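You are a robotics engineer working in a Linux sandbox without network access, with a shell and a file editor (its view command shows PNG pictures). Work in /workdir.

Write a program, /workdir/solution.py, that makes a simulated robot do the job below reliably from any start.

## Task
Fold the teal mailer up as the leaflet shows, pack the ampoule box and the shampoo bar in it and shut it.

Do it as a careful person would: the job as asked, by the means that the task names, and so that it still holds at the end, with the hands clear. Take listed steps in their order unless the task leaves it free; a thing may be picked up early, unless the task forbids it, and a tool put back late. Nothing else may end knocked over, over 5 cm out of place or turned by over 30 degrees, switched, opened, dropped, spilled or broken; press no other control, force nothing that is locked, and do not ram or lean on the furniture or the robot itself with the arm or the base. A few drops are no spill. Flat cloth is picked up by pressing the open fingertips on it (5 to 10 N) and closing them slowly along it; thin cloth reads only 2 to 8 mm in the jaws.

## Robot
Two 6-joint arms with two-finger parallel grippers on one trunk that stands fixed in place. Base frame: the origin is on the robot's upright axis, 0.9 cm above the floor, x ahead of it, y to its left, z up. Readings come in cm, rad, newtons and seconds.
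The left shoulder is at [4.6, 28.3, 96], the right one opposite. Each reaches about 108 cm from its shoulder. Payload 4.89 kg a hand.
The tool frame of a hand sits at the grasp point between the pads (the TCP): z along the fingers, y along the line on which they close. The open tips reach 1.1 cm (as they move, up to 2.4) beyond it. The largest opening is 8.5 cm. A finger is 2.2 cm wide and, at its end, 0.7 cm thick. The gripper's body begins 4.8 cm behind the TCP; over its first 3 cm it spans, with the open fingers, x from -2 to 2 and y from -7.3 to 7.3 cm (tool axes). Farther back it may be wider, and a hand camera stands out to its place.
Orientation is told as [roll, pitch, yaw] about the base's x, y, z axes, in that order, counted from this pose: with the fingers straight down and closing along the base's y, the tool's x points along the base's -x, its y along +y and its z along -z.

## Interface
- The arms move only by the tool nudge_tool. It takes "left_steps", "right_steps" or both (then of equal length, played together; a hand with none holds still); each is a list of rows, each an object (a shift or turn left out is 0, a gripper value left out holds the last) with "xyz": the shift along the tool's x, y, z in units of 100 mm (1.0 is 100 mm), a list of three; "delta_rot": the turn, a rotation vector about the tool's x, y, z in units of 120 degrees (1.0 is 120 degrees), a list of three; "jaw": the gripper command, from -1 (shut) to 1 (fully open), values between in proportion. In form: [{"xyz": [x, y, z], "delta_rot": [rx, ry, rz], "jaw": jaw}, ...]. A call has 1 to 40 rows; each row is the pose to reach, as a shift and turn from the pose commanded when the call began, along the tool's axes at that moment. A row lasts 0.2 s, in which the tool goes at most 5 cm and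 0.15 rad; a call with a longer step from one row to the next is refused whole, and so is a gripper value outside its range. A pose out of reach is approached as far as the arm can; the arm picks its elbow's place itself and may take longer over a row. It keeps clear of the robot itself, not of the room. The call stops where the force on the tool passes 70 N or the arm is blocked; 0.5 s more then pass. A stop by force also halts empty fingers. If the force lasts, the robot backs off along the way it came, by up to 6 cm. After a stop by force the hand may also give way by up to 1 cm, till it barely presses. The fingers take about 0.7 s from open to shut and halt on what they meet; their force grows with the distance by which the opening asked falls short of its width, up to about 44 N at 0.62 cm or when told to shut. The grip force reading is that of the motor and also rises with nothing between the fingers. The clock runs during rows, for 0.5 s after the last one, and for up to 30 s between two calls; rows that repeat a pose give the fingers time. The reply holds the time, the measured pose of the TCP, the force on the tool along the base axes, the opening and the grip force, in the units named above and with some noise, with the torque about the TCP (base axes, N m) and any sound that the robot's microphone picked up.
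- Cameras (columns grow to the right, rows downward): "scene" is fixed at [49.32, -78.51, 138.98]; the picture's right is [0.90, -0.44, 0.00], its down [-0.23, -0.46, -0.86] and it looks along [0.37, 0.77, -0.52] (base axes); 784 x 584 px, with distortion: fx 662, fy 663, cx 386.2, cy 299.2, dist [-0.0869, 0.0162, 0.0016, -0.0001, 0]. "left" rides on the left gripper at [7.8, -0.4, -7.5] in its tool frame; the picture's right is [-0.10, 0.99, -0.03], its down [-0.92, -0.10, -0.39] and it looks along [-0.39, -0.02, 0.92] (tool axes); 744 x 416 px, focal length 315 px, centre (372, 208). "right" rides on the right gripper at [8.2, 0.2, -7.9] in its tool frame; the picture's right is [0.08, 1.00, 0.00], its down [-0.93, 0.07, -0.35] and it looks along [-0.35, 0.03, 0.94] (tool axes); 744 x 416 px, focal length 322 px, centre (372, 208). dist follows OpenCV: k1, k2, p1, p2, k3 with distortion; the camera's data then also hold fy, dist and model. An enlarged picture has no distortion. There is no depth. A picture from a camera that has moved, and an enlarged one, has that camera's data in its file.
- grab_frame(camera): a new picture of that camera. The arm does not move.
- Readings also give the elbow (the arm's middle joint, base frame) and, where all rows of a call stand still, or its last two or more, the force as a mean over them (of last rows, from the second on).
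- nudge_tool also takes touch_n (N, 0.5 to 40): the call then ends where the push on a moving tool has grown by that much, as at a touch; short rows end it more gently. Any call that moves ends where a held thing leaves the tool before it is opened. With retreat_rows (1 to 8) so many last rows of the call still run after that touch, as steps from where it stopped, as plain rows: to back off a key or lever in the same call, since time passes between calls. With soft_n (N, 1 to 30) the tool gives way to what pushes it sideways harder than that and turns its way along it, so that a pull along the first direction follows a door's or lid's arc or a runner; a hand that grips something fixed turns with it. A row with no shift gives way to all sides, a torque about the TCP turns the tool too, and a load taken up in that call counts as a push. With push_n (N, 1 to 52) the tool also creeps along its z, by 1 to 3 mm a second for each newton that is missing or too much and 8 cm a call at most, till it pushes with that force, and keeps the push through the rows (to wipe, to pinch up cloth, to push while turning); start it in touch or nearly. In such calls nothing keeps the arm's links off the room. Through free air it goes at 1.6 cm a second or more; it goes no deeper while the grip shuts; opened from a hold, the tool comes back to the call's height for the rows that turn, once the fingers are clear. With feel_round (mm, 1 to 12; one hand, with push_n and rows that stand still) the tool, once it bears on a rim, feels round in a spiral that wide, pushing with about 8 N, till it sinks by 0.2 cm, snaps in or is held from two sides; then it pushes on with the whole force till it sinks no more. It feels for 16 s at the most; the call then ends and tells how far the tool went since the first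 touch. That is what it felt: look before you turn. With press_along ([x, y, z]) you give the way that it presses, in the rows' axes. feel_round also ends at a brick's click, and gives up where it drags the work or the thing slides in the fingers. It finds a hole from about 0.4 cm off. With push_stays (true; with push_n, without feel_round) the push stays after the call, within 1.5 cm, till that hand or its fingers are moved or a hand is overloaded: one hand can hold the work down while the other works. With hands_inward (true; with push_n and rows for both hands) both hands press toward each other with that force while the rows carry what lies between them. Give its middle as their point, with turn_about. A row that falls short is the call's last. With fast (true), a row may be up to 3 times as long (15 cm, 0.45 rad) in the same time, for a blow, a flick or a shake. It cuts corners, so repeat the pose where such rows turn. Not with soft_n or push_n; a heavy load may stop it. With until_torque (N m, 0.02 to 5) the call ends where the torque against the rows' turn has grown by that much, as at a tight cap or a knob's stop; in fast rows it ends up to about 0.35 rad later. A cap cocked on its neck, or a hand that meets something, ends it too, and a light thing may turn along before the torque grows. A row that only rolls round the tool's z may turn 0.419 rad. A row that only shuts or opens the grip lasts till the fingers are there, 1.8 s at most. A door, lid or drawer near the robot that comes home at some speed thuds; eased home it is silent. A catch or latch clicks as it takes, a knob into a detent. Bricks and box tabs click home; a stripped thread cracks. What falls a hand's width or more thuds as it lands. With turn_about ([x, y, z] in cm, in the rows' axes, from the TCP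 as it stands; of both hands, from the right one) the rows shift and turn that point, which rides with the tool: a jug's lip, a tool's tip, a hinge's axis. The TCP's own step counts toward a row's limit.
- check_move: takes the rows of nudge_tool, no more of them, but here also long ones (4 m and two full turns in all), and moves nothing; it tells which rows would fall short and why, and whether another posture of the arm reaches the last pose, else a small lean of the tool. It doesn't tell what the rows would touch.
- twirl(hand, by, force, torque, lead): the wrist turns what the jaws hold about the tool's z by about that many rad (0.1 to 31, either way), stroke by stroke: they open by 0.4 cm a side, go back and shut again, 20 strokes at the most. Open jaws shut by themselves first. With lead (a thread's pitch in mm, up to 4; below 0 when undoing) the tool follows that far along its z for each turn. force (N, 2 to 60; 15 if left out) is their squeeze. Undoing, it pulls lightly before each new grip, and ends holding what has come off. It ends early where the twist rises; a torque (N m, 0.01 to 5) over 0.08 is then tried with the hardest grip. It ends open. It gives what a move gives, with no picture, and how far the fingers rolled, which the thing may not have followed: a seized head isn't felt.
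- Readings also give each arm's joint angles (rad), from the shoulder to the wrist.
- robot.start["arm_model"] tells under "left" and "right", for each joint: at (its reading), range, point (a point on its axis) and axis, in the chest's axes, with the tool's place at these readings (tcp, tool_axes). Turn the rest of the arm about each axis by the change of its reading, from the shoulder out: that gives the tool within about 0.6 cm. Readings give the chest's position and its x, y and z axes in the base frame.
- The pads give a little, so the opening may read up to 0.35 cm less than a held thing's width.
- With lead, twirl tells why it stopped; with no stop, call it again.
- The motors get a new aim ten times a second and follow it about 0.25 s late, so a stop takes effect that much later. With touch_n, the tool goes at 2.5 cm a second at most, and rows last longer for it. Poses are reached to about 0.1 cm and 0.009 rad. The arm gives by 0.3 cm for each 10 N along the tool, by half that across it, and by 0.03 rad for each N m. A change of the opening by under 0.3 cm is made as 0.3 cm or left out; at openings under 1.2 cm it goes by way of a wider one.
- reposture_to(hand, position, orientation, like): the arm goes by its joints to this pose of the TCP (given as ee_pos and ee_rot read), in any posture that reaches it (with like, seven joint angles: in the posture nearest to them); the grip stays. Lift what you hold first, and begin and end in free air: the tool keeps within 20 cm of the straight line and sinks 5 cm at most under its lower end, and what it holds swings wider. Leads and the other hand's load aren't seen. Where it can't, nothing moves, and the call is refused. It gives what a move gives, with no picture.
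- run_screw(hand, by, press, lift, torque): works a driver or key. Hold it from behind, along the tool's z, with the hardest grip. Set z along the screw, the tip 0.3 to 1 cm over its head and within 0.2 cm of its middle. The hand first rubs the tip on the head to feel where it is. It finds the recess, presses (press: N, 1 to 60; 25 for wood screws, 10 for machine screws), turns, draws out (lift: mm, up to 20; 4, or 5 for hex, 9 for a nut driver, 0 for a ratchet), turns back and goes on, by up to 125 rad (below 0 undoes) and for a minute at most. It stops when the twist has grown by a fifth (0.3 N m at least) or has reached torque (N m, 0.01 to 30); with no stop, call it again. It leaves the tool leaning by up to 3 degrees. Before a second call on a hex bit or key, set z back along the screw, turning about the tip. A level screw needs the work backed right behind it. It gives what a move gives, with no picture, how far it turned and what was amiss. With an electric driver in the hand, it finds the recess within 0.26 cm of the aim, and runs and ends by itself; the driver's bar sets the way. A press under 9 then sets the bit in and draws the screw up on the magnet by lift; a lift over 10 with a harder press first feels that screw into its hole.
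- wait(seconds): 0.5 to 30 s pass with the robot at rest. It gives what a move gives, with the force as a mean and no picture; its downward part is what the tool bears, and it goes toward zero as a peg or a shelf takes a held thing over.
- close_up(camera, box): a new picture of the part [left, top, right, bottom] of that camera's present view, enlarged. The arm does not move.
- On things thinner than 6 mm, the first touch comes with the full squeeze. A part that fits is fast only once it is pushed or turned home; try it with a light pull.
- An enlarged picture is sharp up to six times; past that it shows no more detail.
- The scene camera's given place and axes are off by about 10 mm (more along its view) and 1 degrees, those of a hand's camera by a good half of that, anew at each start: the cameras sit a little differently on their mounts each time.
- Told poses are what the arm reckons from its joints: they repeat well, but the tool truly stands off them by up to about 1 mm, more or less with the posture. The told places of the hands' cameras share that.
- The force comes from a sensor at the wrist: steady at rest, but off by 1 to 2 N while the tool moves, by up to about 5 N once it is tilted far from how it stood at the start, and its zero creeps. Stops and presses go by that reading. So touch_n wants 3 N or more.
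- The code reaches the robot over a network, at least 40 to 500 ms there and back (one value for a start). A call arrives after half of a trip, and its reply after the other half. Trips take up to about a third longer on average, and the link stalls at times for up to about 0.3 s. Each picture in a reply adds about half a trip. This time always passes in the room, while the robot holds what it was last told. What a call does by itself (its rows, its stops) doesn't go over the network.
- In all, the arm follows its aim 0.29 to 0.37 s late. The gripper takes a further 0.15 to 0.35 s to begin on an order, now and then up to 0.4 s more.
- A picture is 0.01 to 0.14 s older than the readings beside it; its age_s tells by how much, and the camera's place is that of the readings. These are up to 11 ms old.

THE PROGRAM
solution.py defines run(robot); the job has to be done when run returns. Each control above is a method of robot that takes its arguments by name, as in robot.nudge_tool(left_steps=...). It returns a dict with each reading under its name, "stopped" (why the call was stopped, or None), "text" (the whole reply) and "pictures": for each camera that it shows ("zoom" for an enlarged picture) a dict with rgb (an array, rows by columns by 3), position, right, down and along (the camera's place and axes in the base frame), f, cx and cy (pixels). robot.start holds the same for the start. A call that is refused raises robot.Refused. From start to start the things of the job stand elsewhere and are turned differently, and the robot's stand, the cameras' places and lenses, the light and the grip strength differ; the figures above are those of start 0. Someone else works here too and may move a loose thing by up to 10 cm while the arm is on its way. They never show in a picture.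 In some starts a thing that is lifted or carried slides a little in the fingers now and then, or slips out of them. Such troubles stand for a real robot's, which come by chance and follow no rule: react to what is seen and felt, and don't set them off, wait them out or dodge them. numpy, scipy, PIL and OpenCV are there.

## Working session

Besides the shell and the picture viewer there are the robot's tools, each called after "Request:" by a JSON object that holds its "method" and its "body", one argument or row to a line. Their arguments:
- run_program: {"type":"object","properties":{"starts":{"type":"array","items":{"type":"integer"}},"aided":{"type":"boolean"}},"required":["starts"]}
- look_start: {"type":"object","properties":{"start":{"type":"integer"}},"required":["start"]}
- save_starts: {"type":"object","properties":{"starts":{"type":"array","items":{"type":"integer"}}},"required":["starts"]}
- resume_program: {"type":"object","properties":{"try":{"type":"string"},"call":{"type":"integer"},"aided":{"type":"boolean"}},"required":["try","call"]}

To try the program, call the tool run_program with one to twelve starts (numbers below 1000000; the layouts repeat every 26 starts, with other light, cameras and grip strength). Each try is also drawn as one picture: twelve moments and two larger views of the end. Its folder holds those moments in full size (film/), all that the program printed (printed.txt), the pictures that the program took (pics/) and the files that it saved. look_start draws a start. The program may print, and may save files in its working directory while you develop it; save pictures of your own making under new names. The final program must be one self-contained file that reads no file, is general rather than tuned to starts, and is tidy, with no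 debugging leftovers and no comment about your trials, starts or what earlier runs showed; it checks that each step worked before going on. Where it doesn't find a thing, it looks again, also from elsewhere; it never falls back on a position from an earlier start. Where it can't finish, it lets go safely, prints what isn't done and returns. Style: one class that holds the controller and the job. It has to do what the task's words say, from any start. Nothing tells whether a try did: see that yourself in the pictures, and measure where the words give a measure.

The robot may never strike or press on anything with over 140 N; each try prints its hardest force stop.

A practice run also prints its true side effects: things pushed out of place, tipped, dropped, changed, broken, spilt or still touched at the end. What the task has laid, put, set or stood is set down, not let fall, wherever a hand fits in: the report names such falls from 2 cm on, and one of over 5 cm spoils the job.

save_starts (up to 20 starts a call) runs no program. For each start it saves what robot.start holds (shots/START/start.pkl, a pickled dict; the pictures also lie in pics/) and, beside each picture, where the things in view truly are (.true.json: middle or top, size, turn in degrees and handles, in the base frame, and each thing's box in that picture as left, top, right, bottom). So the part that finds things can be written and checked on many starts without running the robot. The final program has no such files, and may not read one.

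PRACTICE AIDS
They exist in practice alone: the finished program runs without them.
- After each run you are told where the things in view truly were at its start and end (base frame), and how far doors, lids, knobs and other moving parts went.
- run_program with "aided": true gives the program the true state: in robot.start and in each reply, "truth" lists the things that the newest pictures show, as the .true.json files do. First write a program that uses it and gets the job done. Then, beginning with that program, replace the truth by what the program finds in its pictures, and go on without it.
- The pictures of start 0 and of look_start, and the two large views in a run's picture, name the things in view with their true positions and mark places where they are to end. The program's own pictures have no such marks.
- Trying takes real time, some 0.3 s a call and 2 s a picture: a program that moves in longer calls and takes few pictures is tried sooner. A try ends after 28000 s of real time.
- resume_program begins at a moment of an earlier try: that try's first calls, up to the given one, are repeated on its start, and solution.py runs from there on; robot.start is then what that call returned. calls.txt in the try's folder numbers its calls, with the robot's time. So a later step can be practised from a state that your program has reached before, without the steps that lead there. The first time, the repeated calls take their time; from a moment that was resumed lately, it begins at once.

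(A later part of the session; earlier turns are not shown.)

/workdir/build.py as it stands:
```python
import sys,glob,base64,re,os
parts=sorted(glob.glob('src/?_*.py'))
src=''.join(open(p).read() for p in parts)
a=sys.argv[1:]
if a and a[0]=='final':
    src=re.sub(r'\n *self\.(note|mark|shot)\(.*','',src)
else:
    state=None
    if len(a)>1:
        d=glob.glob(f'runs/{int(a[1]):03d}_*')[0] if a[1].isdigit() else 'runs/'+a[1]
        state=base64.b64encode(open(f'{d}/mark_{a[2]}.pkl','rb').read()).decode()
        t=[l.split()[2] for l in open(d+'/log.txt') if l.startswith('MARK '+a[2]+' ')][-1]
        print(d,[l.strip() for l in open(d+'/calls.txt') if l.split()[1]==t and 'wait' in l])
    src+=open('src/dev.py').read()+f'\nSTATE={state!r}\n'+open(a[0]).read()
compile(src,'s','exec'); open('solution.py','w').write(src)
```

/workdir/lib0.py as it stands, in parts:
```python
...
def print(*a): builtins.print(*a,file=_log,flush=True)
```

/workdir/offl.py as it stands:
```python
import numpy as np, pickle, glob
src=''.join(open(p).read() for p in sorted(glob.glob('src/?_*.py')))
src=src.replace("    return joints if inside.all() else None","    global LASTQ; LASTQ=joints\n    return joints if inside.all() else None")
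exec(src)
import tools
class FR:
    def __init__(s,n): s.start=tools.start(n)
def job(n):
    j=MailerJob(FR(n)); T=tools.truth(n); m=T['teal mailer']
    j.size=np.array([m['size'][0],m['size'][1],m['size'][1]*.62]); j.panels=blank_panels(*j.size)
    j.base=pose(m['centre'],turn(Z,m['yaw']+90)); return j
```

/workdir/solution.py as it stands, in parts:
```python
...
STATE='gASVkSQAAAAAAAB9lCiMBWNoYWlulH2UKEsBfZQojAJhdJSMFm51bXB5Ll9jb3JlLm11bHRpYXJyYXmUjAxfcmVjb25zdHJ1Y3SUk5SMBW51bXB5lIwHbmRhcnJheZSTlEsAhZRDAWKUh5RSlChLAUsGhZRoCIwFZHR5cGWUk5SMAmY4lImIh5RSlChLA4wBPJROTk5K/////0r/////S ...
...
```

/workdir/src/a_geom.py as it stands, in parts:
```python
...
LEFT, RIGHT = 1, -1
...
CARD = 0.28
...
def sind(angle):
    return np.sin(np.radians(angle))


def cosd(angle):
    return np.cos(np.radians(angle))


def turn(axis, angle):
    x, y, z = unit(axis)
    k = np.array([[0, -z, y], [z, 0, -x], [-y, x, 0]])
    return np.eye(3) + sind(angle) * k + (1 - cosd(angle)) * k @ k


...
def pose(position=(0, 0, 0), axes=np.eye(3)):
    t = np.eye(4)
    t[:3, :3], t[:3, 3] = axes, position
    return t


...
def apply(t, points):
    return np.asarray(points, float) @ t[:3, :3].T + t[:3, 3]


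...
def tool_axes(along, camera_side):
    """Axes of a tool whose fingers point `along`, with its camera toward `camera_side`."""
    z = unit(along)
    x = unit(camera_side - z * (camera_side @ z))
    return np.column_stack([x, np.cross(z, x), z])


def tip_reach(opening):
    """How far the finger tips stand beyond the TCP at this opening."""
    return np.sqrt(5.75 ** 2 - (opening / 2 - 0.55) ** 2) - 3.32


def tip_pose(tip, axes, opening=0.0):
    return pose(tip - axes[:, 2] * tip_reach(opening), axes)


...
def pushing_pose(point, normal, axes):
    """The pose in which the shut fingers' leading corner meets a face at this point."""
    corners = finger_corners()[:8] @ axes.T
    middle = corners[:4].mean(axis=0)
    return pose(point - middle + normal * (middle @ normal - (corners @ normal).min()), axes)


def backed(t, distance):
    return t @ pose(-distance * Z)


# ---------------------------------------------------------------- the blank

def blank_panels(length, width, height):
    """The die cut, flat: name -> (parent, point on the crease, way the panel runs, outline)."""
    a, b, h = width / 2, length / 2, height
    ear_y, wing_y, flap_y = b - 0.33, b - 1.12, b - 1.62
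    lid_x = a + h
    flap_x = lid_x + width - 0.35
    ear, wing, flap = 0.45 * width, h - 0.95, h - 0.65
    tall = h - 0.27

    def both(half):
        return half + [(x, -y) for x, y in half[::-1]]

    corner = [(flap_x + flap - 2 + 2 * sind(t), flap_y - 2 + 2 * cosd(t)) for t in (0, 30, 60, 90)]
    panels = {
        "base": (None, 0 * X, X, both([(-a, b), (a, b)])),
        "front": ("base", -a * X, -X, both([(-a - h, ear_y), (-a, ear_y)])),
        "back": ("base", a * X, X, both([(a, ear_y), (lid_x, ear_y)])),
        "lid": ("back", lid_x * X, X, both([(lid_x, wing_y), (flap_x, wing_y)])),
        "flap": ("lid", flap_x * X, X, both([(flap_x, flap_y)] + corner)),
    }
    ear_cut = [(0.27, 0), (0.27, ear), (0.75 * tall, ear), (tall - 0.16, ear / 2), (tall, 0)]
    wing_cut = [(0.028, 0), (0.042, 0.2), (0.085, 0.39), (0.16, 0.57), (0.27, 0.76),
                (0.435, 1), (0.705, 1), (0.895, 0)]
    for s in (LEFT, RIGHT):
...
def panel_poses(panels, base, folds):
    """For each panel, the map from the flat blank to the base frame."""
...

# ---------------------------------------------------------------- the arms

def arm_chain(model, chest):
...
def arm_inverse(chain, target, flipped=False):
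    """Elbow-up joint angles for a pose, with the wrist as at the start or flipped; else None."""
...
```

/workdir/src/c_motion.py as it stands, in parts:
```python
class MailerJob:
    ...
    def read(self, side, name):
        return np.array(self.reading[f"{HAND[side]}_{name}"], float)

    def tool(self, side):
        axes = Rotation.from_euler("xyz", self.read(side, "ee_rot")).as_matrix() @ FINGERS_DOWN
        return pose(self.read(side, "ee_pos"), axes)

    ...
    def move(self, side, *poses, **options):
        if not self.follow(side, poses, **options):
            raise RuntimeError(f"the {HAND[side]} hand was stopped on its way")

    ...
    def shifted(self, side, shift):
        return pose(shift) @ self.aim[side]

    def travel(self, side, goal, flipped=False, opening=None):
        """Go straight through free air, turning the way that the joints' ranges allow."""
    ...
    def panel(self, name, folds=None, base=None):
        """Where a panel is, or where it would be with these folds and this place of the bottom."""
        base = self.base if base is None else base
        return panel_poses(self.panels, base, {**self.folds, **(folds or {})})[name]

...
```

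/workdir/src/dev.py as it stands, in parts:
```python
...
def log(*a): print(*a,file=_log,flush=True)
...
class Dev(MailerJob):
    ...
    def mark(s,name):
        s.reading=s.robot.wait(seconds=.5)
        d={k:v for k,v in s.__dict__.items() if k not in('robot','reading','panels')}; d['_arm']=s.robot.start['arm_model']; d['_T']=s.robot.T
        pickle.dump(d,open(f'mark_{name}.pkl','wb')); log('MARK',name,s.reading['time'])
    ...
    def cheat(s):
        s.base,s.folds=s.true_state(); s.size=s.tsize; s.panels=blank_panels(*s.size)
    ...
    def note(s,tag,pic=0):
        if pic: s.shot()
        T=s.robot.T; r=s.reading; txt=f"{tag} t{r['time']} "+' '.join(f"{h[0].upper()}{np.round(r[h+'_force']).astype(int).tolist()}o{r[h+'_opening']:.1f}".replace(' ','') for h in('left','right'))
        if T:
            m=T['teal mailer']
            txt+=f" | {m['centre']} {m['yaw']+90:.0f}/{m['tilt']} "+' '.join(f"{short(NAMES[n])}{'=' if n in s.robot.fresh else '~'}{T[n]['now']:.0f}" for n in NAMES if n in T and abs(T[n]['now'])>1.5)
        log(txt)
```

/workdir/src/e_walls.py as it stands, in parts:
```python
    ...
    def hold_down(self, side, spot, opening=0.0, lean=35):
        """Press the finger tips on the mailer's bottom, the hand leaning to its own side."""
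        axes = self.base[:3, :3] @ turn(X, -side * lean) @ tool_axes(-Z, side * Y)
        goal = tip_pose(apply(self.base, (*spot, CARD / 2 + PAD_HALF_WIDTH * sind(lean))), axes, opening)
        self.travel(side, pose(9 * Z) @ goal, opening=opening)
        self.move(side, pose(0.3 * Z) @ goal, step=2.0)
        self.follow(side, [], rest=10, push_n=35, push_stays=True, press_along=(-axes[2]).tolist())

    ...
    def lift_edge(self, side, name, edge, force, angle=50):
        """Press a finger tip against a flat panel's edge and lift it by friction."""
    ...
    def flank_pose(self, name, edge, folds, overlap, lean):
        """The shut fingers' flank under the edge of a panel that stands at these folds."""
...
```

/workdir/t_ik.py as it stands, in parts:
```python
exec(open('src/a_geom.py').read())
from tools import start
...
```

View /workdir/view/m.png

```bash
cd /workdir && cat > x4.py <<'E'
def run(robot):
    j=Dev(robot,STATE); Dev.locate=Dev.cheat; j.cheat(); L,W,H=j.size; log(j.size)
    s=LEFT
    j.hold_down(-s,(-.4,-s*(L/2-3.6)),0,8); j.note('pinned'); j.cheat()
    inner,outer,top=('inner',s),('outer',s),('top',s)
    e=np.array([-.4,s*(L/2+2*H+.38),0]); out=s*j.base[:3,1]
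    j.lift_edge(s,inner,e,10,50)
    key=np.array([(0,48,.3,12),(0,50,1.2,30),(30,50,2,30),(90,45,2.5,25)])
    at=lambda k:j.flank_pose(inner,e,{outer:k[0],top:k[1]/2,inner:k[1]/2},k[2],k[3])
    j.move(s,at(key[0]),step=.5); j.note('under')
    for a,b in zip(key,key[1:]):
        j.move(s,*[at(a+(b-a)*u) for u in np.linspace(0,1,6)],step=1.5,rest=1); j.note('at %s'%b)
    j.mark('outer')
    def at(k):
        place=j.panel(inner,{outer:k[0],top:k[1],inner:k[2]},np.eye(4))
        return j.base@pushing_pose(apply(place,(-.4,s*(L/2+H+.68+k[3]),-CARD/2)),place[:3,2],tool_axes(-cosd(k[4])*Z-sind(k[4])*s*Y,s*Y))
    key=np.array([(92,28,18,4,25),(94,60,25,4.6,12),(93,60,70,4.8,0),(92,60,100,5,-10),(91,65,105,5.1,-12),(90,70,105,5.2,-12),(90,78,100,5.3,-12),(90,86,95,5.4,-12),(90,90,94,5.5,-12),(90,90,97,5.6,-12)])
    for a,b in zip(key,key[1:]):
        j.move(s,*[at(a+(b-a)*u) for u in np.linspace(0,1,6)],step=1.5,rest=2); j.note('at %s'%b)
        if np.linalg.norm(j.read(s,'force'))>30: break
    j.robot.grab_frame(camera='left');j.robot.grab_frame(camera='right')
    j.mark('pushed')
    j.move(s,j.shifted(s,-1.5*out)); j.note('back')
    j.mark('curl')
E
python3 build.py x4.py 22 ears
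```

```text
runs/022_start4 ['142 325.1 s wait']
```

Request:
{"method": "resume_program", "body": {
  "try": "022_start4",
  "call": 142,
  "aided": true
}}

```text
start 4: the program ran to its end; ended at 386 s after 30 calls; force stops 0; side effects: order box is still touched; order box left inner is still touched; picture: runs/026_start4/film.png
truly, at the start (base frame, cm): teal mailer middle [74.2, 13.7, 78.0], turned -92.0 degrees; ampoule box middle [93.2, -12.1, 79.6], turned -48.0 degrees; teal mailer inside top [74.6, 13.6, 78.1], turned -92.0 degrees; shampoo bar middle [78.0, -14.4, 79.6], turned -22.0 degrees; teal mailer left front ear middle [66.1, 25.2, 78.0], turned to -0.0 degrees (shut 90.0, open 0.0); teal mailer left wall top middle [74.9, 29.8, 78.0], turned to 0.0 degrees (shut 90.0, open 0.0); teal mailer left inner wall middle [75.1, 33.4, 78.0], turned to 0.0 degrees (shut 90.0, open 0.0); teal mailer left outer wall middle [74.7, 26.1, 78.0], turned to -0.0 degrees (shut 90.0, open 0.0); teal mailer front wall middle [65.5, 14.0, 78.0], turned to 0.0 degrees (shut 90.0, open 0.0); teal mailer left back ear middle [83.3, 24.5, 78.0], turned to 0.0 degrees (shut 90.0, open 0.0); teal mailer back wall middle [82.9, 13.3, 78.0], turned to -0.0 degrees (shut 90.0, open 0.0); teal mailer left lid wing middle [91.9, 23.3, 78.0], turned to 0.0 degrees (shut 90.0, open 0.0); teal mailer right front ear middle [65.1, 2.8, 78.0], turned to -0.0 degrees (shut 90.0, open 0.0); teal mailer right outer wall middle [73.7, 1.2, 78.0], turned to -0.0 degrees (shut 90.0, open 0.0); teal mailer lid middle [91.5, 12.9, 78.0], turned to -0.0 degrees (shut 90.0, open 0.0); teal mailer right back ear middle [82.3, 2.1, 78.0], turned to 0.0 degrees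 (shut 90.0, open 0.0)
truly, at the end (base frame, cm): teal mailer middle [65.9, 16.7, 78.0], turned -85.0 degrees; ampoule box middle [93.2, -12.1, 79.6], turned -48.0 degrees; shampoo bar middle [78.0, -14.4, 79.6], turned -22.0 degrees; teal mailer left inner wall middle [65.2, 24.8, 81.8], turned to 118.2 degrees (shut 90.0, open 0.0); teal mailer left outer wall middle [65.1, 25.8, 81.3], turned to 90.2 degrees (shut 90.0, open 0.0); teal mailer right front ear middle [63.1, 7.2, 81.5], turned to 80.3 degrees (shut 90.0, open 0.0); teal mailer left front ear middle [61.6, 25.1, 81.5], turned to 89.7 degrees (shut 90.0, open 0.0); teal mailer left wall top middle [65.2, 25.5, 84.8], turned to 55.3 degrees (shut 90.0, open 0.0); teal mailer right back ear middle [70.3, 8.0, 81.5], turned to 83.7 degrees (shut 90.0, open 0.0); teal mailer left back ear middle [68.8, 25.8, 81.5], turned to 89.7 degrees (shut 90.0, open 0.0); teal mailer right outer wall middle [67.0, 4.2, 78.0], turned to 0.3 degrees (shut 90.0, open 0.0); teal mailer front wall middle [60.0, 16.2, 81.2], turned to 80.2 degrees (shut 90.0, open 0.0); teal mailer back wall middle [71.9, 17.2, 81.3], turned to 80.1 degrees (shut 90.0, open 0.0); teal mailer right wall top middle [67.3, 0.6, 78.0], turned to 0.7 degrees (shut 90.0, open 0.0); teal mailer left lid wing middle [72.5, 27.7, 89.7], turned to 0.0 degrees (shut 90.0, open 0.0); teal mailer right lid wing middle [74.3, 6.9, 89.7], turned to 0.1 degrees (shut 90.0, open 0.0)
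truly, parts that move: teal mailer left front ear turns from 90 (shut) to 0 (open) degrees: -0 at the start, -0 to 108.4 on the way, 89.7 at the end; teal mailer left wall top turns from 90 (shut) to 0 (open) degrees: 0 at the start, 0 to 66.2 on the way, 55.3 at the end; teal mailer left inner wall turns from 90 (shut) to 0 (open) degrees: 0 at the start, 0 to 122.3 on the way, 118.2 at the end; teal mailer left outer wall turns from 90 (shut) to 0 (open) degrees: -0 at the start, -0 to 93.3 on the way, 90.2 at the end; teal mailer front wall turns from 90 (shut) to 0 (open) degrees: 0 at the start, 0 to 80.2 on the way, 80.2 at the end; teal mailer left back ear turns from 90 (shut) to 0 (open) degrees: 0 at the start, 0 to 106.1 on the way, 89.7 at the end; teal mailer back wall turns from 90 (shut) to 0 (open) degrees: -0 at the start, -0 to 80.1 on the way, 80.1 at the end; teal mailer left lid wing turns from 90 (shut) to 0 (open) degrees: 0 at the start, 0 to 0 on the way, 0 at the end
```

```bash
cd /workdir && ./lg; ./hm 2 744 2
```

```text
runs/026_start4
[18.2        10.8         6.62125555]
pinned t333.8 L[1,0,-1]o6.4 R[-9,-4,35]o0.0 | [66.0, 15.1, 78.0] 5/0 front=79 back=76 Lfe=93 Lbe=92 Rfe=92 Rbe=93
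down -0.10 t341.4 L[0,0,1]o0.0 R[-9,-4,35]o0.0 | [66.0, 15.1, 78.0] 5/0 front=79 back=76 Lfe~93 Lbe~92 Rfe=92 Rbe=93
edge 0.21 t345.3 L[-1,2,0]o0.0 R[-8,-4,35]o0.0 | [66.1, 15.1, 78.0] 5/0 front=79 back=76 Lfe~93 Lbe~92 Rfe=92 Rbe=93
pre t347.8 L[-1,10,0]o0.0 R[-8,-4,34]o0.0 | [66.1, 15.1, 78.0] 5/0 front=79 back=76 Lfe~93 Lbe~92 Rfe=92 Rbe=93
lifted t351.4 L[-1,4,1]o0.0 R[-7,-4,34]o0.0 | [66.1, 15.1, 78.0] 5/0 front=79 back=76 Lfe~93 Lbe~92 Lo=2 Lt=26 Li=15 Rfe=92 Rbe=93
under t352.6 L[0,2,0]o0.0 R[-6,-3,34]o0.0 | [66.1, 15.1, 78.0] 5/0 front=79 back=76 Lfe~93 Lbe~92 Lo=5 Lt=30 Li=14 Rfe=92 Rbe=93
at [ 0.  50.   1.2 30. ] t354.8 L[1,1,0]o0.0 R[-5,-2,35]o0.0 | [66.1, 15.1, 78.0] 5/0 front=79 back=76 Lfe=93 Lbe~92 Lo=10 Lt=26 Li=11 Rfe=92 Rbe=93
at [30. 50.  2. 30.] t356.9 L[0,2,-2]o0.0 R[-5,-2,34]o0.0 | [66.1, 15.1, 78.0] 5/0 front=79 back=76 Lfe=93 Lbe=92 Lo=36 Lt=27 Li=11 Rfe=92 Rbe=93
at [90.  45.   2.5 25. ] t360.1 L[0,2,0]o0.0 R[-5,-2,34]o0.0 | [66.1, 15.1, 78.0] 5/0 front=79 back=76 Lfe=105 Lbe=101 Lo=93 Lt=27 Li=10 Rfe=92 Rbe=93
MARK outer 361.2
at [94.  60.  25.   4.6 12. ] t363.8 L[1,1,2]o0.0 R[-5,-2,34]o0.0 | [66.1, 15.1, 78.0] 5/0 front=79 back=76 Lfe=108 Lbe=106 Lo=93 Lt=66 Li=29 Rfe=92 Rbe=93
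at [93.  60.  70.   4.8  0. ] t366.1 L[0,-2,2]o0.0 R[-4,-2,34]o0.0 | [66.1, 15.1, 78.0] 5/0 front=78 back=76 Lfe=96 Lbe=97 Lo=91 Lt=56 Li=91 Rfe=92 Rbe=93
at [ 92.  60. 100.   5. -10.] t368.5 L[0,-16,8]o0.0 R[-3,2,33]o0.0 | [66.1, 15.4, 78.0] 5/0 front=78 back=76 Lfe=89 Lbe=89 Lo=90 Lt=54 Li=113 Rfe=92 Rbe=93
at [ 91.   65.  105.    5.1 -12. ] t370.8 L[0,-14,8]o0.0 R[-2,4,35]o0.0 | [66.0, 16.3, 78.0] 5/0 front=79 back=76 Lfe=89 Lbe=90 Lo=90 Lt=53 Li=116 Rfe=86 Rbe=87
at [ 90.   70.  105.    5.2 -12. ] t373.2 L[0,-14,8]o0.0 R[-2,4,35]o0.0 | [66.0, 16.3, 78.0] 5/0 front=79 back=77 Lfe=89 Lbe=90 Lo=90 Lt=57 Li=117 Rfe=86 Rbe=87
at [ 90.   78.  100.    5.3 -12. ] t375.6 L[2,-12,7]o0.0 R[-2,4,35]o0.0 | [66.0, 16.3, 78.0] 5/0 front=80 back=78 Lfe=90 Lbe=90 Lo=90 Lt=56 Li=122 Rfe=86 Rbe=87
at [ 90.   86.   95.    5.4 -12. ] t377.9 L[2,-16,9]o0.0 R[-2,4,35]o0.0 | [66.0, 16.3, 78.0] 5/0 front=80 back=79 Lfe=90 Lbe=90 Lo=90 Lt=58 Li=122 Rfe=86 Rbe=87
at [ 90.   90.   94.    5.5 -12. ] t380.3 L[0,-21,7]o0.0 R[-2,6,34]o0.0 | [65.9, 16.5, 78.0] 5/0 front=80 back=79 Lfe=90 Lbe=90 Lo=90 Lt=58 Li=121 Rfe=83 Rbe=86
at [ 90.   90.   97.    5.6 -12. ] t382.7 L[2,-25,7]o0.0 R[-2,9,34]o0.0 | [65.9, 16.7, 78.0] 5/0 front=80 back=80 Lfe=90 Lbe=90 Lo=90 Lt=60 Li=120 Rfe=80 Rbe=84
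MARK pushed 384.0
back t385.0 L[0,-2,0]o0.0 R[-3,7,34]o0.0 | [65.9, 16.7, 78.0] 5/0 front=80 back=80 Lfe=90 Lbe=90 Lo=90 Lt=56 Li=118 Rfe=80 Rbe=84
MARK curl 386.1
```

View /workdir/view/m.png

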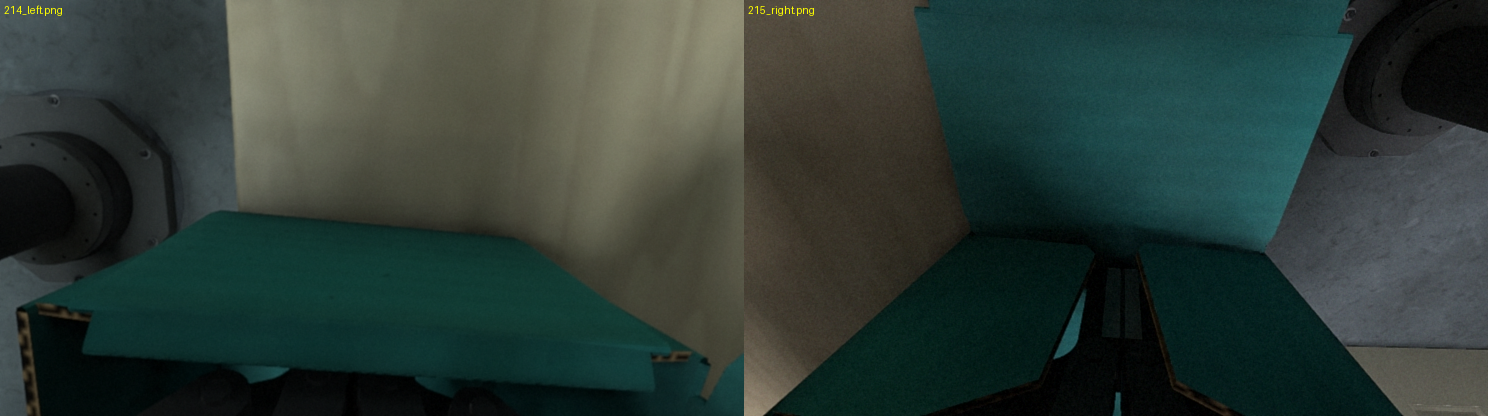

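```bash
cd /workdir && cat > x4.py <<'E'
def run(robot):
    j=Dev(robot,STATE); Dev.locate=Dev.cheat; j.cheat(); L,W,H=j.size; log(j.size)
    s=RIGHT
    j.hold_down(-s,(0,-s*(L/2+H-1.2)),6.5,35); j.note('pinned'); j.cheat()
    out=s*j.base[:3,1]
    for wall,end in (('front',-1),('back',1)):
        def at(a):
            place=j.panel(wall,{wall:a},np.eye(4)); n=-place[:3,2]
            return j.base@pushing_pose(apply(place,(end*(W/2+H-2.2),s*(L/2-1.6),-CARD/2)),n,tool_axes(-Z-.84*s*Y-.45*end*X,end*X))
        j.travel(s,pose(6*out+6*Z)@at(66)); j.move(s,pose(4*out+2*Z)@at(66),at(66),at(80),at(93),step=1.5,rest=2); j.note('sq')
        j.reading=j.robot.wait(seconds=3); j.move(s,at(72),pose(4*out+2*Z)@at(72),pose(8*out+8*Z)@at(72)); j.note('off')
    j.move(-s,j.shifted(-s,12*Z)); j.move(s,j.shifted(s,6*Z)); j.cheat(); j.mark('square')
    s=LEFT
    j.hold_down(-s,(-.4,-s*(L/2-3.6)),0,8); j.note('pinned'); j.cheat()
    inner,outer,top=('inner',s),('outer',s),('top',s)
    e=np.array([-.4,s*(L/2+2*H+.38),0]); out=s*j.base[:3,1]
    j.lift_edge(s,inner,e,10,50)
    key=np.array([(0,48,.3,12),(0,50,1.2,30),(30,50,2,30),(60,42,3,28),(88,40,3.1,20)])
    at=lambda k:j.flank_pose(inner,e,{outer:k[0],top:k[1]/2,inner:k[1]/2},k[2],k[3])
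    j.move(s,at(key[0]),step=.5); j.note('under')
    for a,b in zip(key,key[1:]):
        j.move(s,*[at(a+(b-a)*u) for u in np.linspace(0,1,6)],step=1.5,rest=1); j.note('at %s'%b)
    j.mark('outer')
    def at(k):
        place=j.panel(inner,{outer:k[0],top:k[1],inner:k[2]},np.eye(4))
        return j.base@pushing_pose(apply(place,(-.4,s*(L/2+H+.68+k[3]),-CARD/2)),-place[:3,2],tool_axes(-cosd(k[4])*Z-sind(k[4])*s*Y,s*Y))
    key=np.array([(92,30,15,2.7,18),(93,65,25,2.4,5),(92,90,35,2.4,0),(91,90,55,2.8,-3),(90,90,70,3.8,-8),(90,90,80,4.6,-11),(90,90,85,5,-12),(90,90,89,5.3,-12),(90,90,92,5.5,-12),(90,90,95,5.6,-12)])
    for a,b in zip(key,key[1:]):
        j.move(s,*[at(a+(b-a)*u) for u in np.linspace(0,1,6)],step=1.5,rest=2); j.note('at %s'%b)
        if np.linalg.norm(j.read(s,'force'))>45: break
    j.robot.grab_frame(camera='left');j.robot.grab_frame(camera='right')
    j.mark('pushed')
    j.move(s,j.shifted(s,-1.5*out)); j.note('back')
    j.mark('curl')
E
python3 build.py x4.py 22 ears
```

```text
runs/022_start4 ['142 325.1 s wait']
```

Request:
{"method": "resume_program", "body": {
  "try": "022_start4",
  "call": 142,
  "aided": true
}}

```text
start 4: the program ran to its end; ended at 426 s after 46 calls; force stops 0; side effects: order box is still touched; order box left inner is still touched; picture: runs/027_start4/film.png
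truly, at the start (base frame, cm): teal mailer middle [74.2, 13.7, 78.0], turned -92.0 degrees; ampoule box middle [93.2, -12.1, 79.6], turned -48.0 degrees; teal mailer inside top [74.6, 13.6, 78.1], turned -92.0 degrees; shampoo bar middle [78.0, -14.4, 79.6], turned -22.0 degrees; teal mailer left front ear middle [66.1, 25.2, 78.0], turned to -0.0 degrees (shut 90.0, open 0.0); teal mailer left wall top middle [74.9, 29.8, 78.0], turned to 0.0 degrees (shut 90.0, open 0.0); teal mailer left inner wall middle [75.1, 33.4, 78.0], turned to 0.0 degrees (shut 90.0, open 0.0); teal mailer left outer wall middle [74.7, 26.1, 78.0], turned to -0.0 degrees (shut 90.0, open 0.0); teal mailer front wall middle [65.5, 14.0, 78.0], turned to 0.0 degrees (shut 90.0, open 0.0); teal mailer left back ear middle [83.3, 24.5, 78.0], turned to 0.0 degrees (shut 90.0, open 0.0); teal mailer back wall middle [82.9, 13.3, 78.0], turned to -0.0 degrees (shut 90.0, open 0.0); teal mailer left lid wing middle [91.9, 23.3, 78.0], turned to 0.0 degrees (shut 90.0, open 0.0); teal mailer right front ear middle [65.1, 2.8, 78.0], turned to -0.0 degrees (shut 90.0, open 0.0); teal mailer right outer wall middle [73.7, 1.2, 78.0], turned to -0.0 degrees (shut 90.0, open 0.0); teal mailer lid middle [91.5, 12.9, 78.0], turned to -0.0 degrees (shut 90.0, open 0.0); teal mailer right back ear middle [82.3, 2.1, 78.0], turned to 0.0 degrees (shut 90.0, open 0.0)
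truly, at the end (base frame, cm): teal mailer middle [66.4, 15.5, 78.0], turned -83.0 degrees; ampoule box middle [93.2, -12.1, 79.6], turned -48.0 degrees; shampoo bar middle [78.0, -14.4, 79.6], turned -22.0 degrees; teal mailer left inner wall middle [65.5, 23.1, 81.9], turned to 110.2 degrees (shut 90.0, open 0.0); teal mailer left outer wall middle [65.3, 24.6, 81.3], turned to 89.2 degrees (shut 90.0, open 0.0); teal mailer right front ear middle [64.1, 6.4, 81.3], turned to 91.5 degrees (shut 90.0, open 0.0); teal mailer left front ear middle [62.1, 23.9, 81.3], turned to 89.4 degrees (shut 90.0, open 0.0); teal mailer left wall top middle [65.3, 24.3, 84.9], turned to 53.0 degrees (shut 90.0, open 0.0); teal mailer right back ear middle [72.0, 7.4, 81.9], turned to 92.7 degrees (shut 90.0, open 0.0); teal mailer left back ear middle [70.0, 24.8, 81.9], turned to 89.0 degrees (shut 90.0, open 0.0); teal mailer right outer wall middle [67.8, 3.1, 78.0], turned to 0.4 degrees (shut 90.0, open 0.0); teal mailer front wall middle [60.8, 14.8, 81.3], turned to 86.2 degrees (shut 90.0, open 0.0); teal mailer back wall middle [73.2, 16.3, 81.0], turned to 63.8 degrees (shut 90.0, open 0.0); teal mailer right wall top middle [68.2, -0.6, 78.0], turned to 0.9 degrees (shut 90.0, open 0.0); teal mailer left lid wing middle [75.9, 27.1, 88.6], turned to 0.0 degrees (shut 90.0, open 0.0); teal mailer lid middle [77.1, 16.7, 88.6], turned to -1.8 degrees (shut 90.0, open 0.0)
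truly, parts that move: teal mailer left front ear turns from 90 (shut) to 0 (open) degrees: -0 at the start, -0 to 92.7 on the way, 89.4 at the end; teal mailer left wall top turns from 90 (shut) to 0 (open) degrees: 0 at the start, 0 to 67.6 on the way, 53 at the end; teal mailer left inner wall turns from 90 (shut) to 0 (open) degrees: 0 at the start, 0 to 116 on the way, 110.2 at the end; teal mailer left outer wall turns from 90 (shut) to 0 (open) degrees: -0 at the start, -0.1 to 90.5 on the way, 89.2 at the end; teal mailer front wall turns from 90 (shut) to 0 (open) degrees: 0 at the start, 0 to 92.1 on the way, 86.2 at the end; teal mailer left back ear turns from 90 (shut) to 0 (open) degrees: 0 at the start, 0 to 95.1 on the way, 89 at the end; teal mailer back wall turns from 90 (shut) to 0 (open) degrees: -0 at the start, -0 to 75.7 on the way, 63.8 at the end; teal mailer left lid wing turns from 90 (shut) to 0 (open) degrees: 0 at the start, 0 to 0 on the way, 0 at the end
```

```bash
cd /workdir && ./lg; ./hm 2 744 2
```

```text
runs/027_start4
[18.2        10.8         6.62125555]
pinned t330.6 L[-3,-5,35]o6.8 R[0,1,0]o0.0 | [66.0, 15.1, 78.0] 5/0 front~79 back~76 Lfe=93 Lbe=92 Rfe=92 Rbe=93
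sq t335.1 L[-4,-4,34]o6.9 R[0,1,0]o0.0 | [66.0, 15.1, 78.1] 5/1 front=92 back~76 Lfe=93 Lbe=92 Rfe=92 Rbe=93
off t340.6 L[-3,-4,35]o6.9 R[0,1,0]o0.0 | [66.0, 15.1, 78.0] 5/0 front=86 back=76 Lfe=93 Lbe=92 Rfe=92 Rbe~93
sq t349.8 L[-4,1,34]o7.0 R[9,-14,5]o0.0 | [66.0, 15.4, 79.2] 5/7 front~86 back=68 Lfe=93 Lbe=92 Lo=7 Rfe=92 Rbe=128 Rw=-28
off t355.3 L[-3,2,34]o7.0 R[0,1,0]o0.0 | [66.3, 15.4, 78.0] 6/0 front=86 back~68 Lfe=92 Lbe=92 Rfe~92 Rbe=93 Rw=-13
  NOTE 356.5 ['stopped in row 3 (left hand): the held thing left the tool; the commanded pose is now the measured one']
MARK square 359.9
pinned t372.9 L[2,0,-1]o6.4 R[-9,-5,36]o0.0 | [66.3, 15.4, 78.0] 6/0 front=86 back=62 lid~-2 Lfe=92 Lbe=92 Rfe=92 Rbe=93 Rw~-13
down -0.08 t380.2 L[0,0,1]o0.0 R[-8,-4,36]o0.0 | [66.3, 15.4, 78.0] 6/0 front=86 back=62 lid~-2 Lfe=92 Lbe~92 Rfe=92 Rbe=93 Rw=-13
edge 0.19 t384.2 L[0,3,0]o0.0 R[-8,-4,36]o0.0 | [66.3, 15.4, 78.0] 6/0 front=86 back=62 lid~-2 Lfe=92 Lbe~92 Rfe=92 Rbe=93 Rw=-13
pre t386.7 L[0,10,0]o0.0 R[-8,-4,36]o0.0 | [66.3, 15.4, 78.0] 6/0 front=86 back=62 lid~-2 Lfe=92 Lbe~92 Rfe=92 Rbe=93 Rw=-13
lifted t390.3 L[1,4,0]o0.0 R[-8,-4,35]o0.0 | [66.3, 15.4, 78.0] 6/0 front=86 back=62 lid~-2 Lfe=92 Lbe=92 Lo=2 Lt=26 Li=15 Rfe=92 Rbe=93 Rw~-13
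under t391.5 L[1,6,3]o0.0 R[-8,-4,36]o0.0 | [66.3, 15.4, 78.0] 6/0 front=86 back=62 lid~-2 Lfe=92 Lbe=92 Lt=32 Li=16 Rfe=92 Rbe=93 Rw~-13
at [ 0.  50.   1.2 30. ] t393.6 L[0,1,-1]o0.0 R[-7,-4,36]o0.0 | [66.3, 15.4, 78.0] 6/0 front=86 back=62 lid~-2 Lfe=92 Lbe=92 Lo=9 Lt=25 Li=11 Rfe=92 Rbe=93 Rw~-13
at [30. 50.  2. 30.] t395.8 L[1,2,-1]o0.0 R[-7,-4,36]o0.0 | [66.3, 15.4, 78.0] 6/0 front=86 back=62 lid~-2 Lfe=92 Lbe=92 Lo=35 Lt=27 Li=12 Rfe=92 Rbe=93 Rw~-13
at [60. 42.  3. 28.] t398.0 L[1,1,0]o0.0 R[-7,-3,36]o0.0 | [66.3, 15.4, 78.0] 6/0 front=86 back=62 lid~-2 Lfe=92 Lbe=92 Lo=63 Lt=25 Li=10 Rfe=92 Rbe=93 Rw~-13
at [88.  40.   3.1 20. ] t400.1 L[1,2,0]o0.0 R[-7,-3,35]o0.0 | [66.3, 15.4, 78.0] 6/0 front=86 back=62 lid~-2 Lfe=92 Lbe=92 Lo=90 Lt=24 Li=9 Rfe=92 Rbe=93 Rw~-13
MARK outer 401.2
at [93.  65.  25.   2.4  5. ] t403.6 L[1,0,3]o0.0 R[-6,-3,35]o0.0 | [66.3, 15.4, 78.0] 6/0 front=86 back=62 lid~-2 Lfe=93 Lbe=94 Lo=90 Lt=66 Li=19 Rfe=92 Rbe=93 Rw~-13
at [92.  90.  35.   2.4  0. ] t405.9 L[1,1,7]o0.0 R[-6,-3,35]o0.0 | [66.3, 15.4, 78.0] 6/0 front=86 back=62 lid~-2 Lfe=93 Lbe=95 Lo=90 Lt=68 Li=49 Rfe=92 Rbe=93 Rw~-13
at [91.  90.  55.   2.8 -3. ] t408.3 L[1,-1,3]o0.0 R[-6,-3,35]o0.0 | [66.3, 15.4, 78.0] 6/0 front=86 back=62 lid~-2 Lfe=93 Lbe=88 Lo=88 Lt=64 Li=75 Rfe=92 Rbe=93 Rw~-13
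at [90.  90.  70.   3.8 -8. ] t410.7 L[0,-3,4]o0.0 R[-6,-3,35]o0.0 | [66.3, 15.4, 78.0] 6/0 front=86 back=62 lid~-2 Lfe=91 Lbe=89 Lo=88 Lt=59 Li=94 Rfe=92 Rbe=93 Rw~-13
at [ 90.   90.   80.    4.6 -11. ] t413.1 L[0,-7,7]o0.0 R[-6,-3,35]o0.0 | [66.3, 15.4, 78.0] 6/0 front=86 back=62 lid~-2 Lfe=90 Lbe=89 Lo=89 Lt=55 Li=106 Rfe=92 Rbe=93 Rw~-13
at [ 90.  90.  85.   5. -12.] t415.4 L[0,-10,10]o0.0 R[-5,-2,35]o0.0 | [66.3, 15.4, 78.0] 6/0 front=86 back=62 lid~-2 Lfe=89 Lbe=89 Lo=89 Lt=54 Li=111 Rfe=92 Rbe=93 Rw~-13
at [ 90.   90.   89.    5.3 -12. ] t417.8 L[2,-13,12]o0.0 R[-5,-2,35]o0.0 | [66.3, 15.4, 78.0] 6/0 front=86 back=63 lid~-2 Lfe=89 Lbe=89 Lo=90 Lt=54 Li=113 Rfe=92 Rbe=93 Rw~-13
at [ 90.   90.   92.    5.5 -12. ] t420.3 L[2,-16,13]o0.0 R[-5,-2,35]o0.0 | [66.3, 15.4, 78.0] 6/0 front=86 back=63 lid~-2 Lfe=90 Lbe=90 Lo=90 Lt=56 Li=115 Rfe=92 Rbe=93 Rw~-13
at [ 90.   90.   95.    5.6 -12. ] t422.6 L[4,-18,12]o0.0 R[-5,-1,35]o0.0 | [66.3, 15.5, 78.0] 7/0 front=86 back=63 lid~-2 Lfe=90 Lbe=90 Lo=90 Lt=57 Li=116 Rfe=92 Rbe=93 Rw~-13
MARK pushed 424.0
back t424.9 L[0,-4,8]o0.0 R[-5,-2,35]o0.0 | [66.4, 15.5, 78.0] 7/0 front=86 back=64 lid~-2 Lfe=89 Lbe=89 Lo=89 Lt=54 Li=110 Rfe=92 Rbe=93 Rw~-13
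MARK curl 426.0
```

```bash
cd /workdir
python3 - <<'E'
p='src/a_geom.py'; s=open(p).read()
s=s.replace('''def backed(t, distance):
    return t @ pose(-distance * Z)
''','''def backed(t, distance):
    return t @ pose(-distance * Z)


def hand_gap(tool, opening, points):
    """The distance of each point from a hand, made of rounded bars that are drawn out along its x."""
    h, tip = opening / 2, tip_reach(opening)
    knuckle, elbow = (h + 2.5, tip - 5.0), (5.6 + 0.26 * h, -6.4 - 0.5 * h)
    bars = [((h + 0.35, tip - 0.35), (h + 0.35, tip - 3.4), 0.35, -1.1, 1.1),
            ((h + 0.9, tip - 1.0), (h + 0.9, tip - 3.4), 0.4, -0.7, 0.7),
            ((h + 1.1, tip - 3.8), knuckle, 0.6, -1.4, 1.4),
            (knuckle, elbow, 0.6, -1.4, 1.4),
            (elbow, (3.0, -8.0), 0.6, -1.4, 1.4),
            ((h + 1.1, tip - 4.2), (1.3, -7.0), 0.6, -2.0, 2.0),
            ((0.0, -6.9), (1.9, -6.9), 2.0, -2.0, 2.0),
            ((0.0, -12.0), (0.0, -30.0), 3.8, -3.8, 3.8),
            ((0.0, -10.0), (0.0, -11.0), 1.7, -5.4, -3.1),
            ((0.0, -9.9), (0.3, -9.9), 1.9, 3.1, 9.8)]
    local = (points - tool[:3, 3]) @ tool[:3, :3]
    x, flat = local[:, 0], np.c_[np.abs(local[:, 1]), local[:, 2]]
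    gap = np.full(len(points), np.inf)
    for start, end, radius, low, high in bars:
        run = np.subtract(end, start)
        share = np.clip((flat - start) @ run / (run @ run), 0, 1)
        across = np.linalg.norm(flat - start - share[:, None] * run, axis=1) - radius
        along = np.maximum(low - x, x - high)
        gap = np.minimum(gap, np.hypot(across.clip(0), along.clip(0)) + np.maximum(across, along).clip(None, 0))
    return gap
''')
s=s.replace('''# ---------------------------------------------------------------- the arms
''','''def panel_points(outline, spacing):
    """Points along the edge and over the face of a flat panel."""
    edge = np.vstack([np.linspace(p, q, int(np.linalg.norm(q - p) / spacing) + 2)
                      for p, q in zip(outline, np.roll(outline, 1, axis=0))])
    middle = outline.mean(axis=0)
    return np.vstack([middle + share * (edge[::skip] - middle) for share, skip in ((1, 1), (0.7, 2), (0.35, 3))])


# ---------------------------------------------------------------- the arms
''')
open(p,'w').write(s)
E
cat >> offl.py <<'E'
def marked(run,name,n=4):
    j=job(n); st=pickle.load(open(glob.glob(f'runs/{run:03d}_*')[0]+f'/mark_{name}.pkl','rb')); st.pop('chain',None)
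    j.__dict__.update(st); j.panels=blank_panels(*j.size); return j
def gaps(j,t,opening=0,folds=None,lim=1.0):
    po=panel_poses(j.panels,j.base,{**j.folds,**(folds or {})}); o={}
    for n,p in j.panels.items():
        g=hand_gap(t,opening,apply(po[n],panel_points(p[3],.3))).min()-CARD/2
        if g<lim: o[n]=round(g,1)
    g=np.mgrid[-25:25:.7,-25:25:.7].reshape(2,-1).T+t[:2,3]; g=np.c_[g,np.full(len(g),j.base[2,3]-CARD/2)]
    g=hand_gap(t,opening,g).min()
    if g<lim: o['table']=round(g,1)
    return {k:float(v) for k,v in o.items()}
E
cat > t2.py <<'E'
from offl import *
j=marked(22,'ears'); L,W,H=j.size; s=RIGHT
def at(a,out=0):
    place=j.panel(('wing',s),{'back':a},np.eye(4))
    return j.base@pushing_pose(apply(place,(W/2+H+.6*W,s*(L/2-1.12+H-.95-1.5+out),-CARD/2)),-place[:3,2],tool_axes(-Z-1.4*s*Y,s*Y+2*Z))
for a,o in ((62,6),(62,0),(76,0),(85,0),(94,0)):
    print(a,o,gaps(j,at(a,o),0,{'back':max(a,76)}),arm_inverse(j.chain[s],at(a,o)))
axes=j.base[:3,:3]@turn(X,8)@tool_axes(-Z,-Y); g=tip_pose(apply(j.base,(-.4,-(L/2-3.6),.3)),axes)
print(gaps(j,g,0,{'front':86,'back':83},2))
E
python3 t2.py
```

```text
62 6 {} [0.06747663 0.8877888  1.16932245 2.02783553 0.62055572 1.53492387]
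62 0 {} [0.14422593 0.92743777 1.12241661 2.12781823 0.62242754 1.6667633 ]
76 0 {('wing', -1): -0.2} [0.14637951 0.84432856 1.24057173 2.16585531 0.62259848 1.67044512]
85 0 {('wing', -1): -0.0} [0.14802662 0.79338499 1.32121698 2.19784349 0.62273355 1.67325986]
94 0 {('wing', -1): 0.0} [0.14978865 0.74794793 1.40037807 2.2340123  0.6228822  1.67626979]
{'base': 0.0, 'front': 0.6, 'back': 1.5, 'lid': 0.5, ('front ear', -1): 0.2, ('back ear', -1): 0.2, ('wing', -1): 0.5, 'table': 0.3}
```

```bash
cd /workdir && python3 - <<'E'
s=open('x4.py').read()
a=s.index("    for wall,end in"); b=s.index("    j.move(-s,j.shifted(-s,12*Z))")
s=s[:a]+'''    def at(a):
        place=j.panel('front',{'front':a},np.eye(4))
        return j.base@pushing_pose(apply(place,(-(W/2+H-2.2),s*(L/2-1.6),-CARD/2)),-place[:3,2],tool_axes(-Z-.84*s*Y+.45*X,-X))
    j.travel(s,pose(6*out+6*Z)@at(66)); j.move(s,at(66),at(80),at(92),step=1.5,rest=2); j.note('sq')
    j.reading=j.robot.wait(seconds=2); j.move(s,at(72),pose(10*out+6*Z)@at(72)); j.note('off')
    def at(a,out=0):
        place=j.panel(('wing',s),{'back':a},np.eye(4))
        return j.base@pushing_pose(apply(place,(W/2+H+.6*W,s*(L/2-1.12+H-.95-1.5+out),-CARD/2)),-place[:3,2],tool_axes(-Z-1.4*s*Y,s*Y+2*Z))
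    j.travel(s,at(80,6)); j.move(s,at(62,6),at(62),at(76),at(86),at(97),step=2,rest=2); j.note('sq')
    j.reading=j.robot.wait(seconds=3); j.move(s,at(86),at(76),at(76,6)); j.note('off')
'''+s[b:]
open('x4.py','w').write(s)
E
python3 build.py x4.py 22 ears
```

```text
runs/022_start4 ['142 325.1 s wait']
```

Request:
{"method": "resume_program", "body": {
  "try": "022_start4",
  "call": 142,
  "aided": true
}}

```text
start 4: the program ran to its end; ended at 422 s after 46 calls; force stops 0; side effects: order box right roll is still touched; order box right inner is still touched; picture: runs/028_start4/film.png
truly, at the start (base frame, cm): teal mailer middle [74.2, 13.7, 78.0], turned -92.0 degrees; ampoule box middle [93.2, -12.1, 79.6], turned -48.0 degrees; teal mailer inside top [74.6, 13.6, 78.1], turned -92.0 degrees; shampoo bar middle [78.0, -14.4, 79.6], turned -22.0 degrees; teal mailer left front ear middle [66.1, 25.2, 78.0], turned to -0.0 degrees (shut 90.0, open 0.0); teal mailer left wall top middle [74.9, 29.8, 78.0], turned to 0.0 degrees (shut 90.0, open 0.0); teal mailer left inner wall middle [75.1, 33.4, 78.0], turned to 0.0 degrees (shut 90.0, open 0.0); teal mailer left outer wall middle [74.7, 26.1, 78.0], turned to -0.0 degrees (shut 90.0, open 0.0); teal mailer front wall middle [65.5, 14.0, 78.0], turned to 0.0 degrees (shut 90.0, open 0.0); teal mailer left back ear middle [83.3, 24.5, 78.0], turned to 0.0 degrees (shut 90.0, open 0.0); teal mailer back wall middle [82.9, 13.3, 78.0], turned to -0.0 degrees (shut 90.0, open 0.0); teal mailer left lid wing middle [91.9, 23.3, 78.0], turned to 0.0 degrees (shut 90.0, open 0.0); teal mailer right front ear middle [65.1, 2.8, 78.0], turned to -0.0 degrees (shut 90.0, open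 0.0); teal mailer right outer wall middle [73.7, 1.2, 78.0], turned to -0.0 degrees (shut 90.0, open 0.0); teal mailer lid middle [91.5, 12.9, 78.0], turned to -0.0 degrees (shut 90.0, open 0.0); teal mailer right back ear middle [82.3, 2.1, 78.0], turned to 0.0 degrees (shut 90.0, open 0.0)
truly, at the end (base frame, cm): teal mailer middle [67.5, 25.3, 78.0], turned -99.0 degrees; ampoule box middle [93.2, -12.1, 79.6], turned -48.0 degrees; shampoo bar middle [78.0, -14.4, 79.6], turned -22.0 degrees; teal mailer right wall top middle [65.0, 9.3, 78.0], turned to -0.4 degrees (shut 90.0, open 0.0); teal mailer left front ear middle [65.7, 34.4, 81.3], turned to 90.7 degrees (shut 90.0, open 0.0); teal mailer right outer wall middle [65.6, 13.0, 78.0], turned to 0.0 degrees (shut 90.0, open 0.0); teal mailer right inner wall middle [64.5, 5.8, 78.0], turned to 0.5 degrees (shut 90.0, open 0.0); teal mailer left back ear middle [72.3, 33.4, 81.5], turned to 92.0 degrees (shut 90.0, open 0.0); teal mailer front wall middle [62.0, 26.2, 81.3], turned to 86.0 degrees (shut 90.0, open 0.0); teal mailer left outer wall middle [69.4, 37.6, 78.0], turned to -0.1 degrees (shut 90.0, open 0.0); teal mailer right back ear middle [69.6, 16.2, 81.5], turned to 92.4 degrees (shut 90.0, open 0.0); teal mailer right front ear middle [63.0, 17.1, 81.3], turned to 91.2 degrees (shut 90.0, open 0.0); teal mailer back wall middle [73.3, 24.4, 81.3], turned to 81.8 degrees (shut 90.0, open 0.0); teal mailer left wall top middle [70.0, 41.2, 78.0], turned to 10.0 degrees (shut 90.0, open 0.0); teal mailer right lid wing middle [72.9, 13.9, 89.7], turned to -0.2 degrees (shut 90.0, open 0.0); teal mailer lid middle [74.5, 24.2, 89.8], turned to 0.7 degrees (shut 90.0, open 0.0)
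truly, parts that move: teal mailer left front ear turns from 90 (shut) to 0 (open) degrees: -0 at the start, -0 to 92.7 on the way, 90.7 at the end; teal mailer left wall top turns from 90 (shut) to 0 (open) degrees: 0 at the start, -0.3 to 29.7 on the way, 10 at the end; teal mailer left inner wall turns from 90 (shut) to 0 (open) degrees: 0 at the start, -0.6 to 40.2 on the way, 19.9 at the end; teal mailer left outer wall turns from 90 (shut) to 0 (open) degrees: -0 at the start, -0.1 to 1.1 on the way, -0.1 at the end; teal mailer front wall turns from 90 (shut) to 0 (open) degrees: 0 at the start, 0 to 91.1 on the way, 86 at the end; teal mailer left back ear turns from 90 (shut) to 0 (open) degrees: 0 at the start, 0 to 92.2 on the way, 92 at the end; teal mailer back wall turns from 90 (shut) to 0 (open) degrees: -0 at the start, -0 to 83.9 on the way, 81.8 at the end; teal mailer left lid wing turns from 90 (shut) to 0 (open) degrees: 0 at the start, -16.8 to 0 on the way, -16.8 at the end
```

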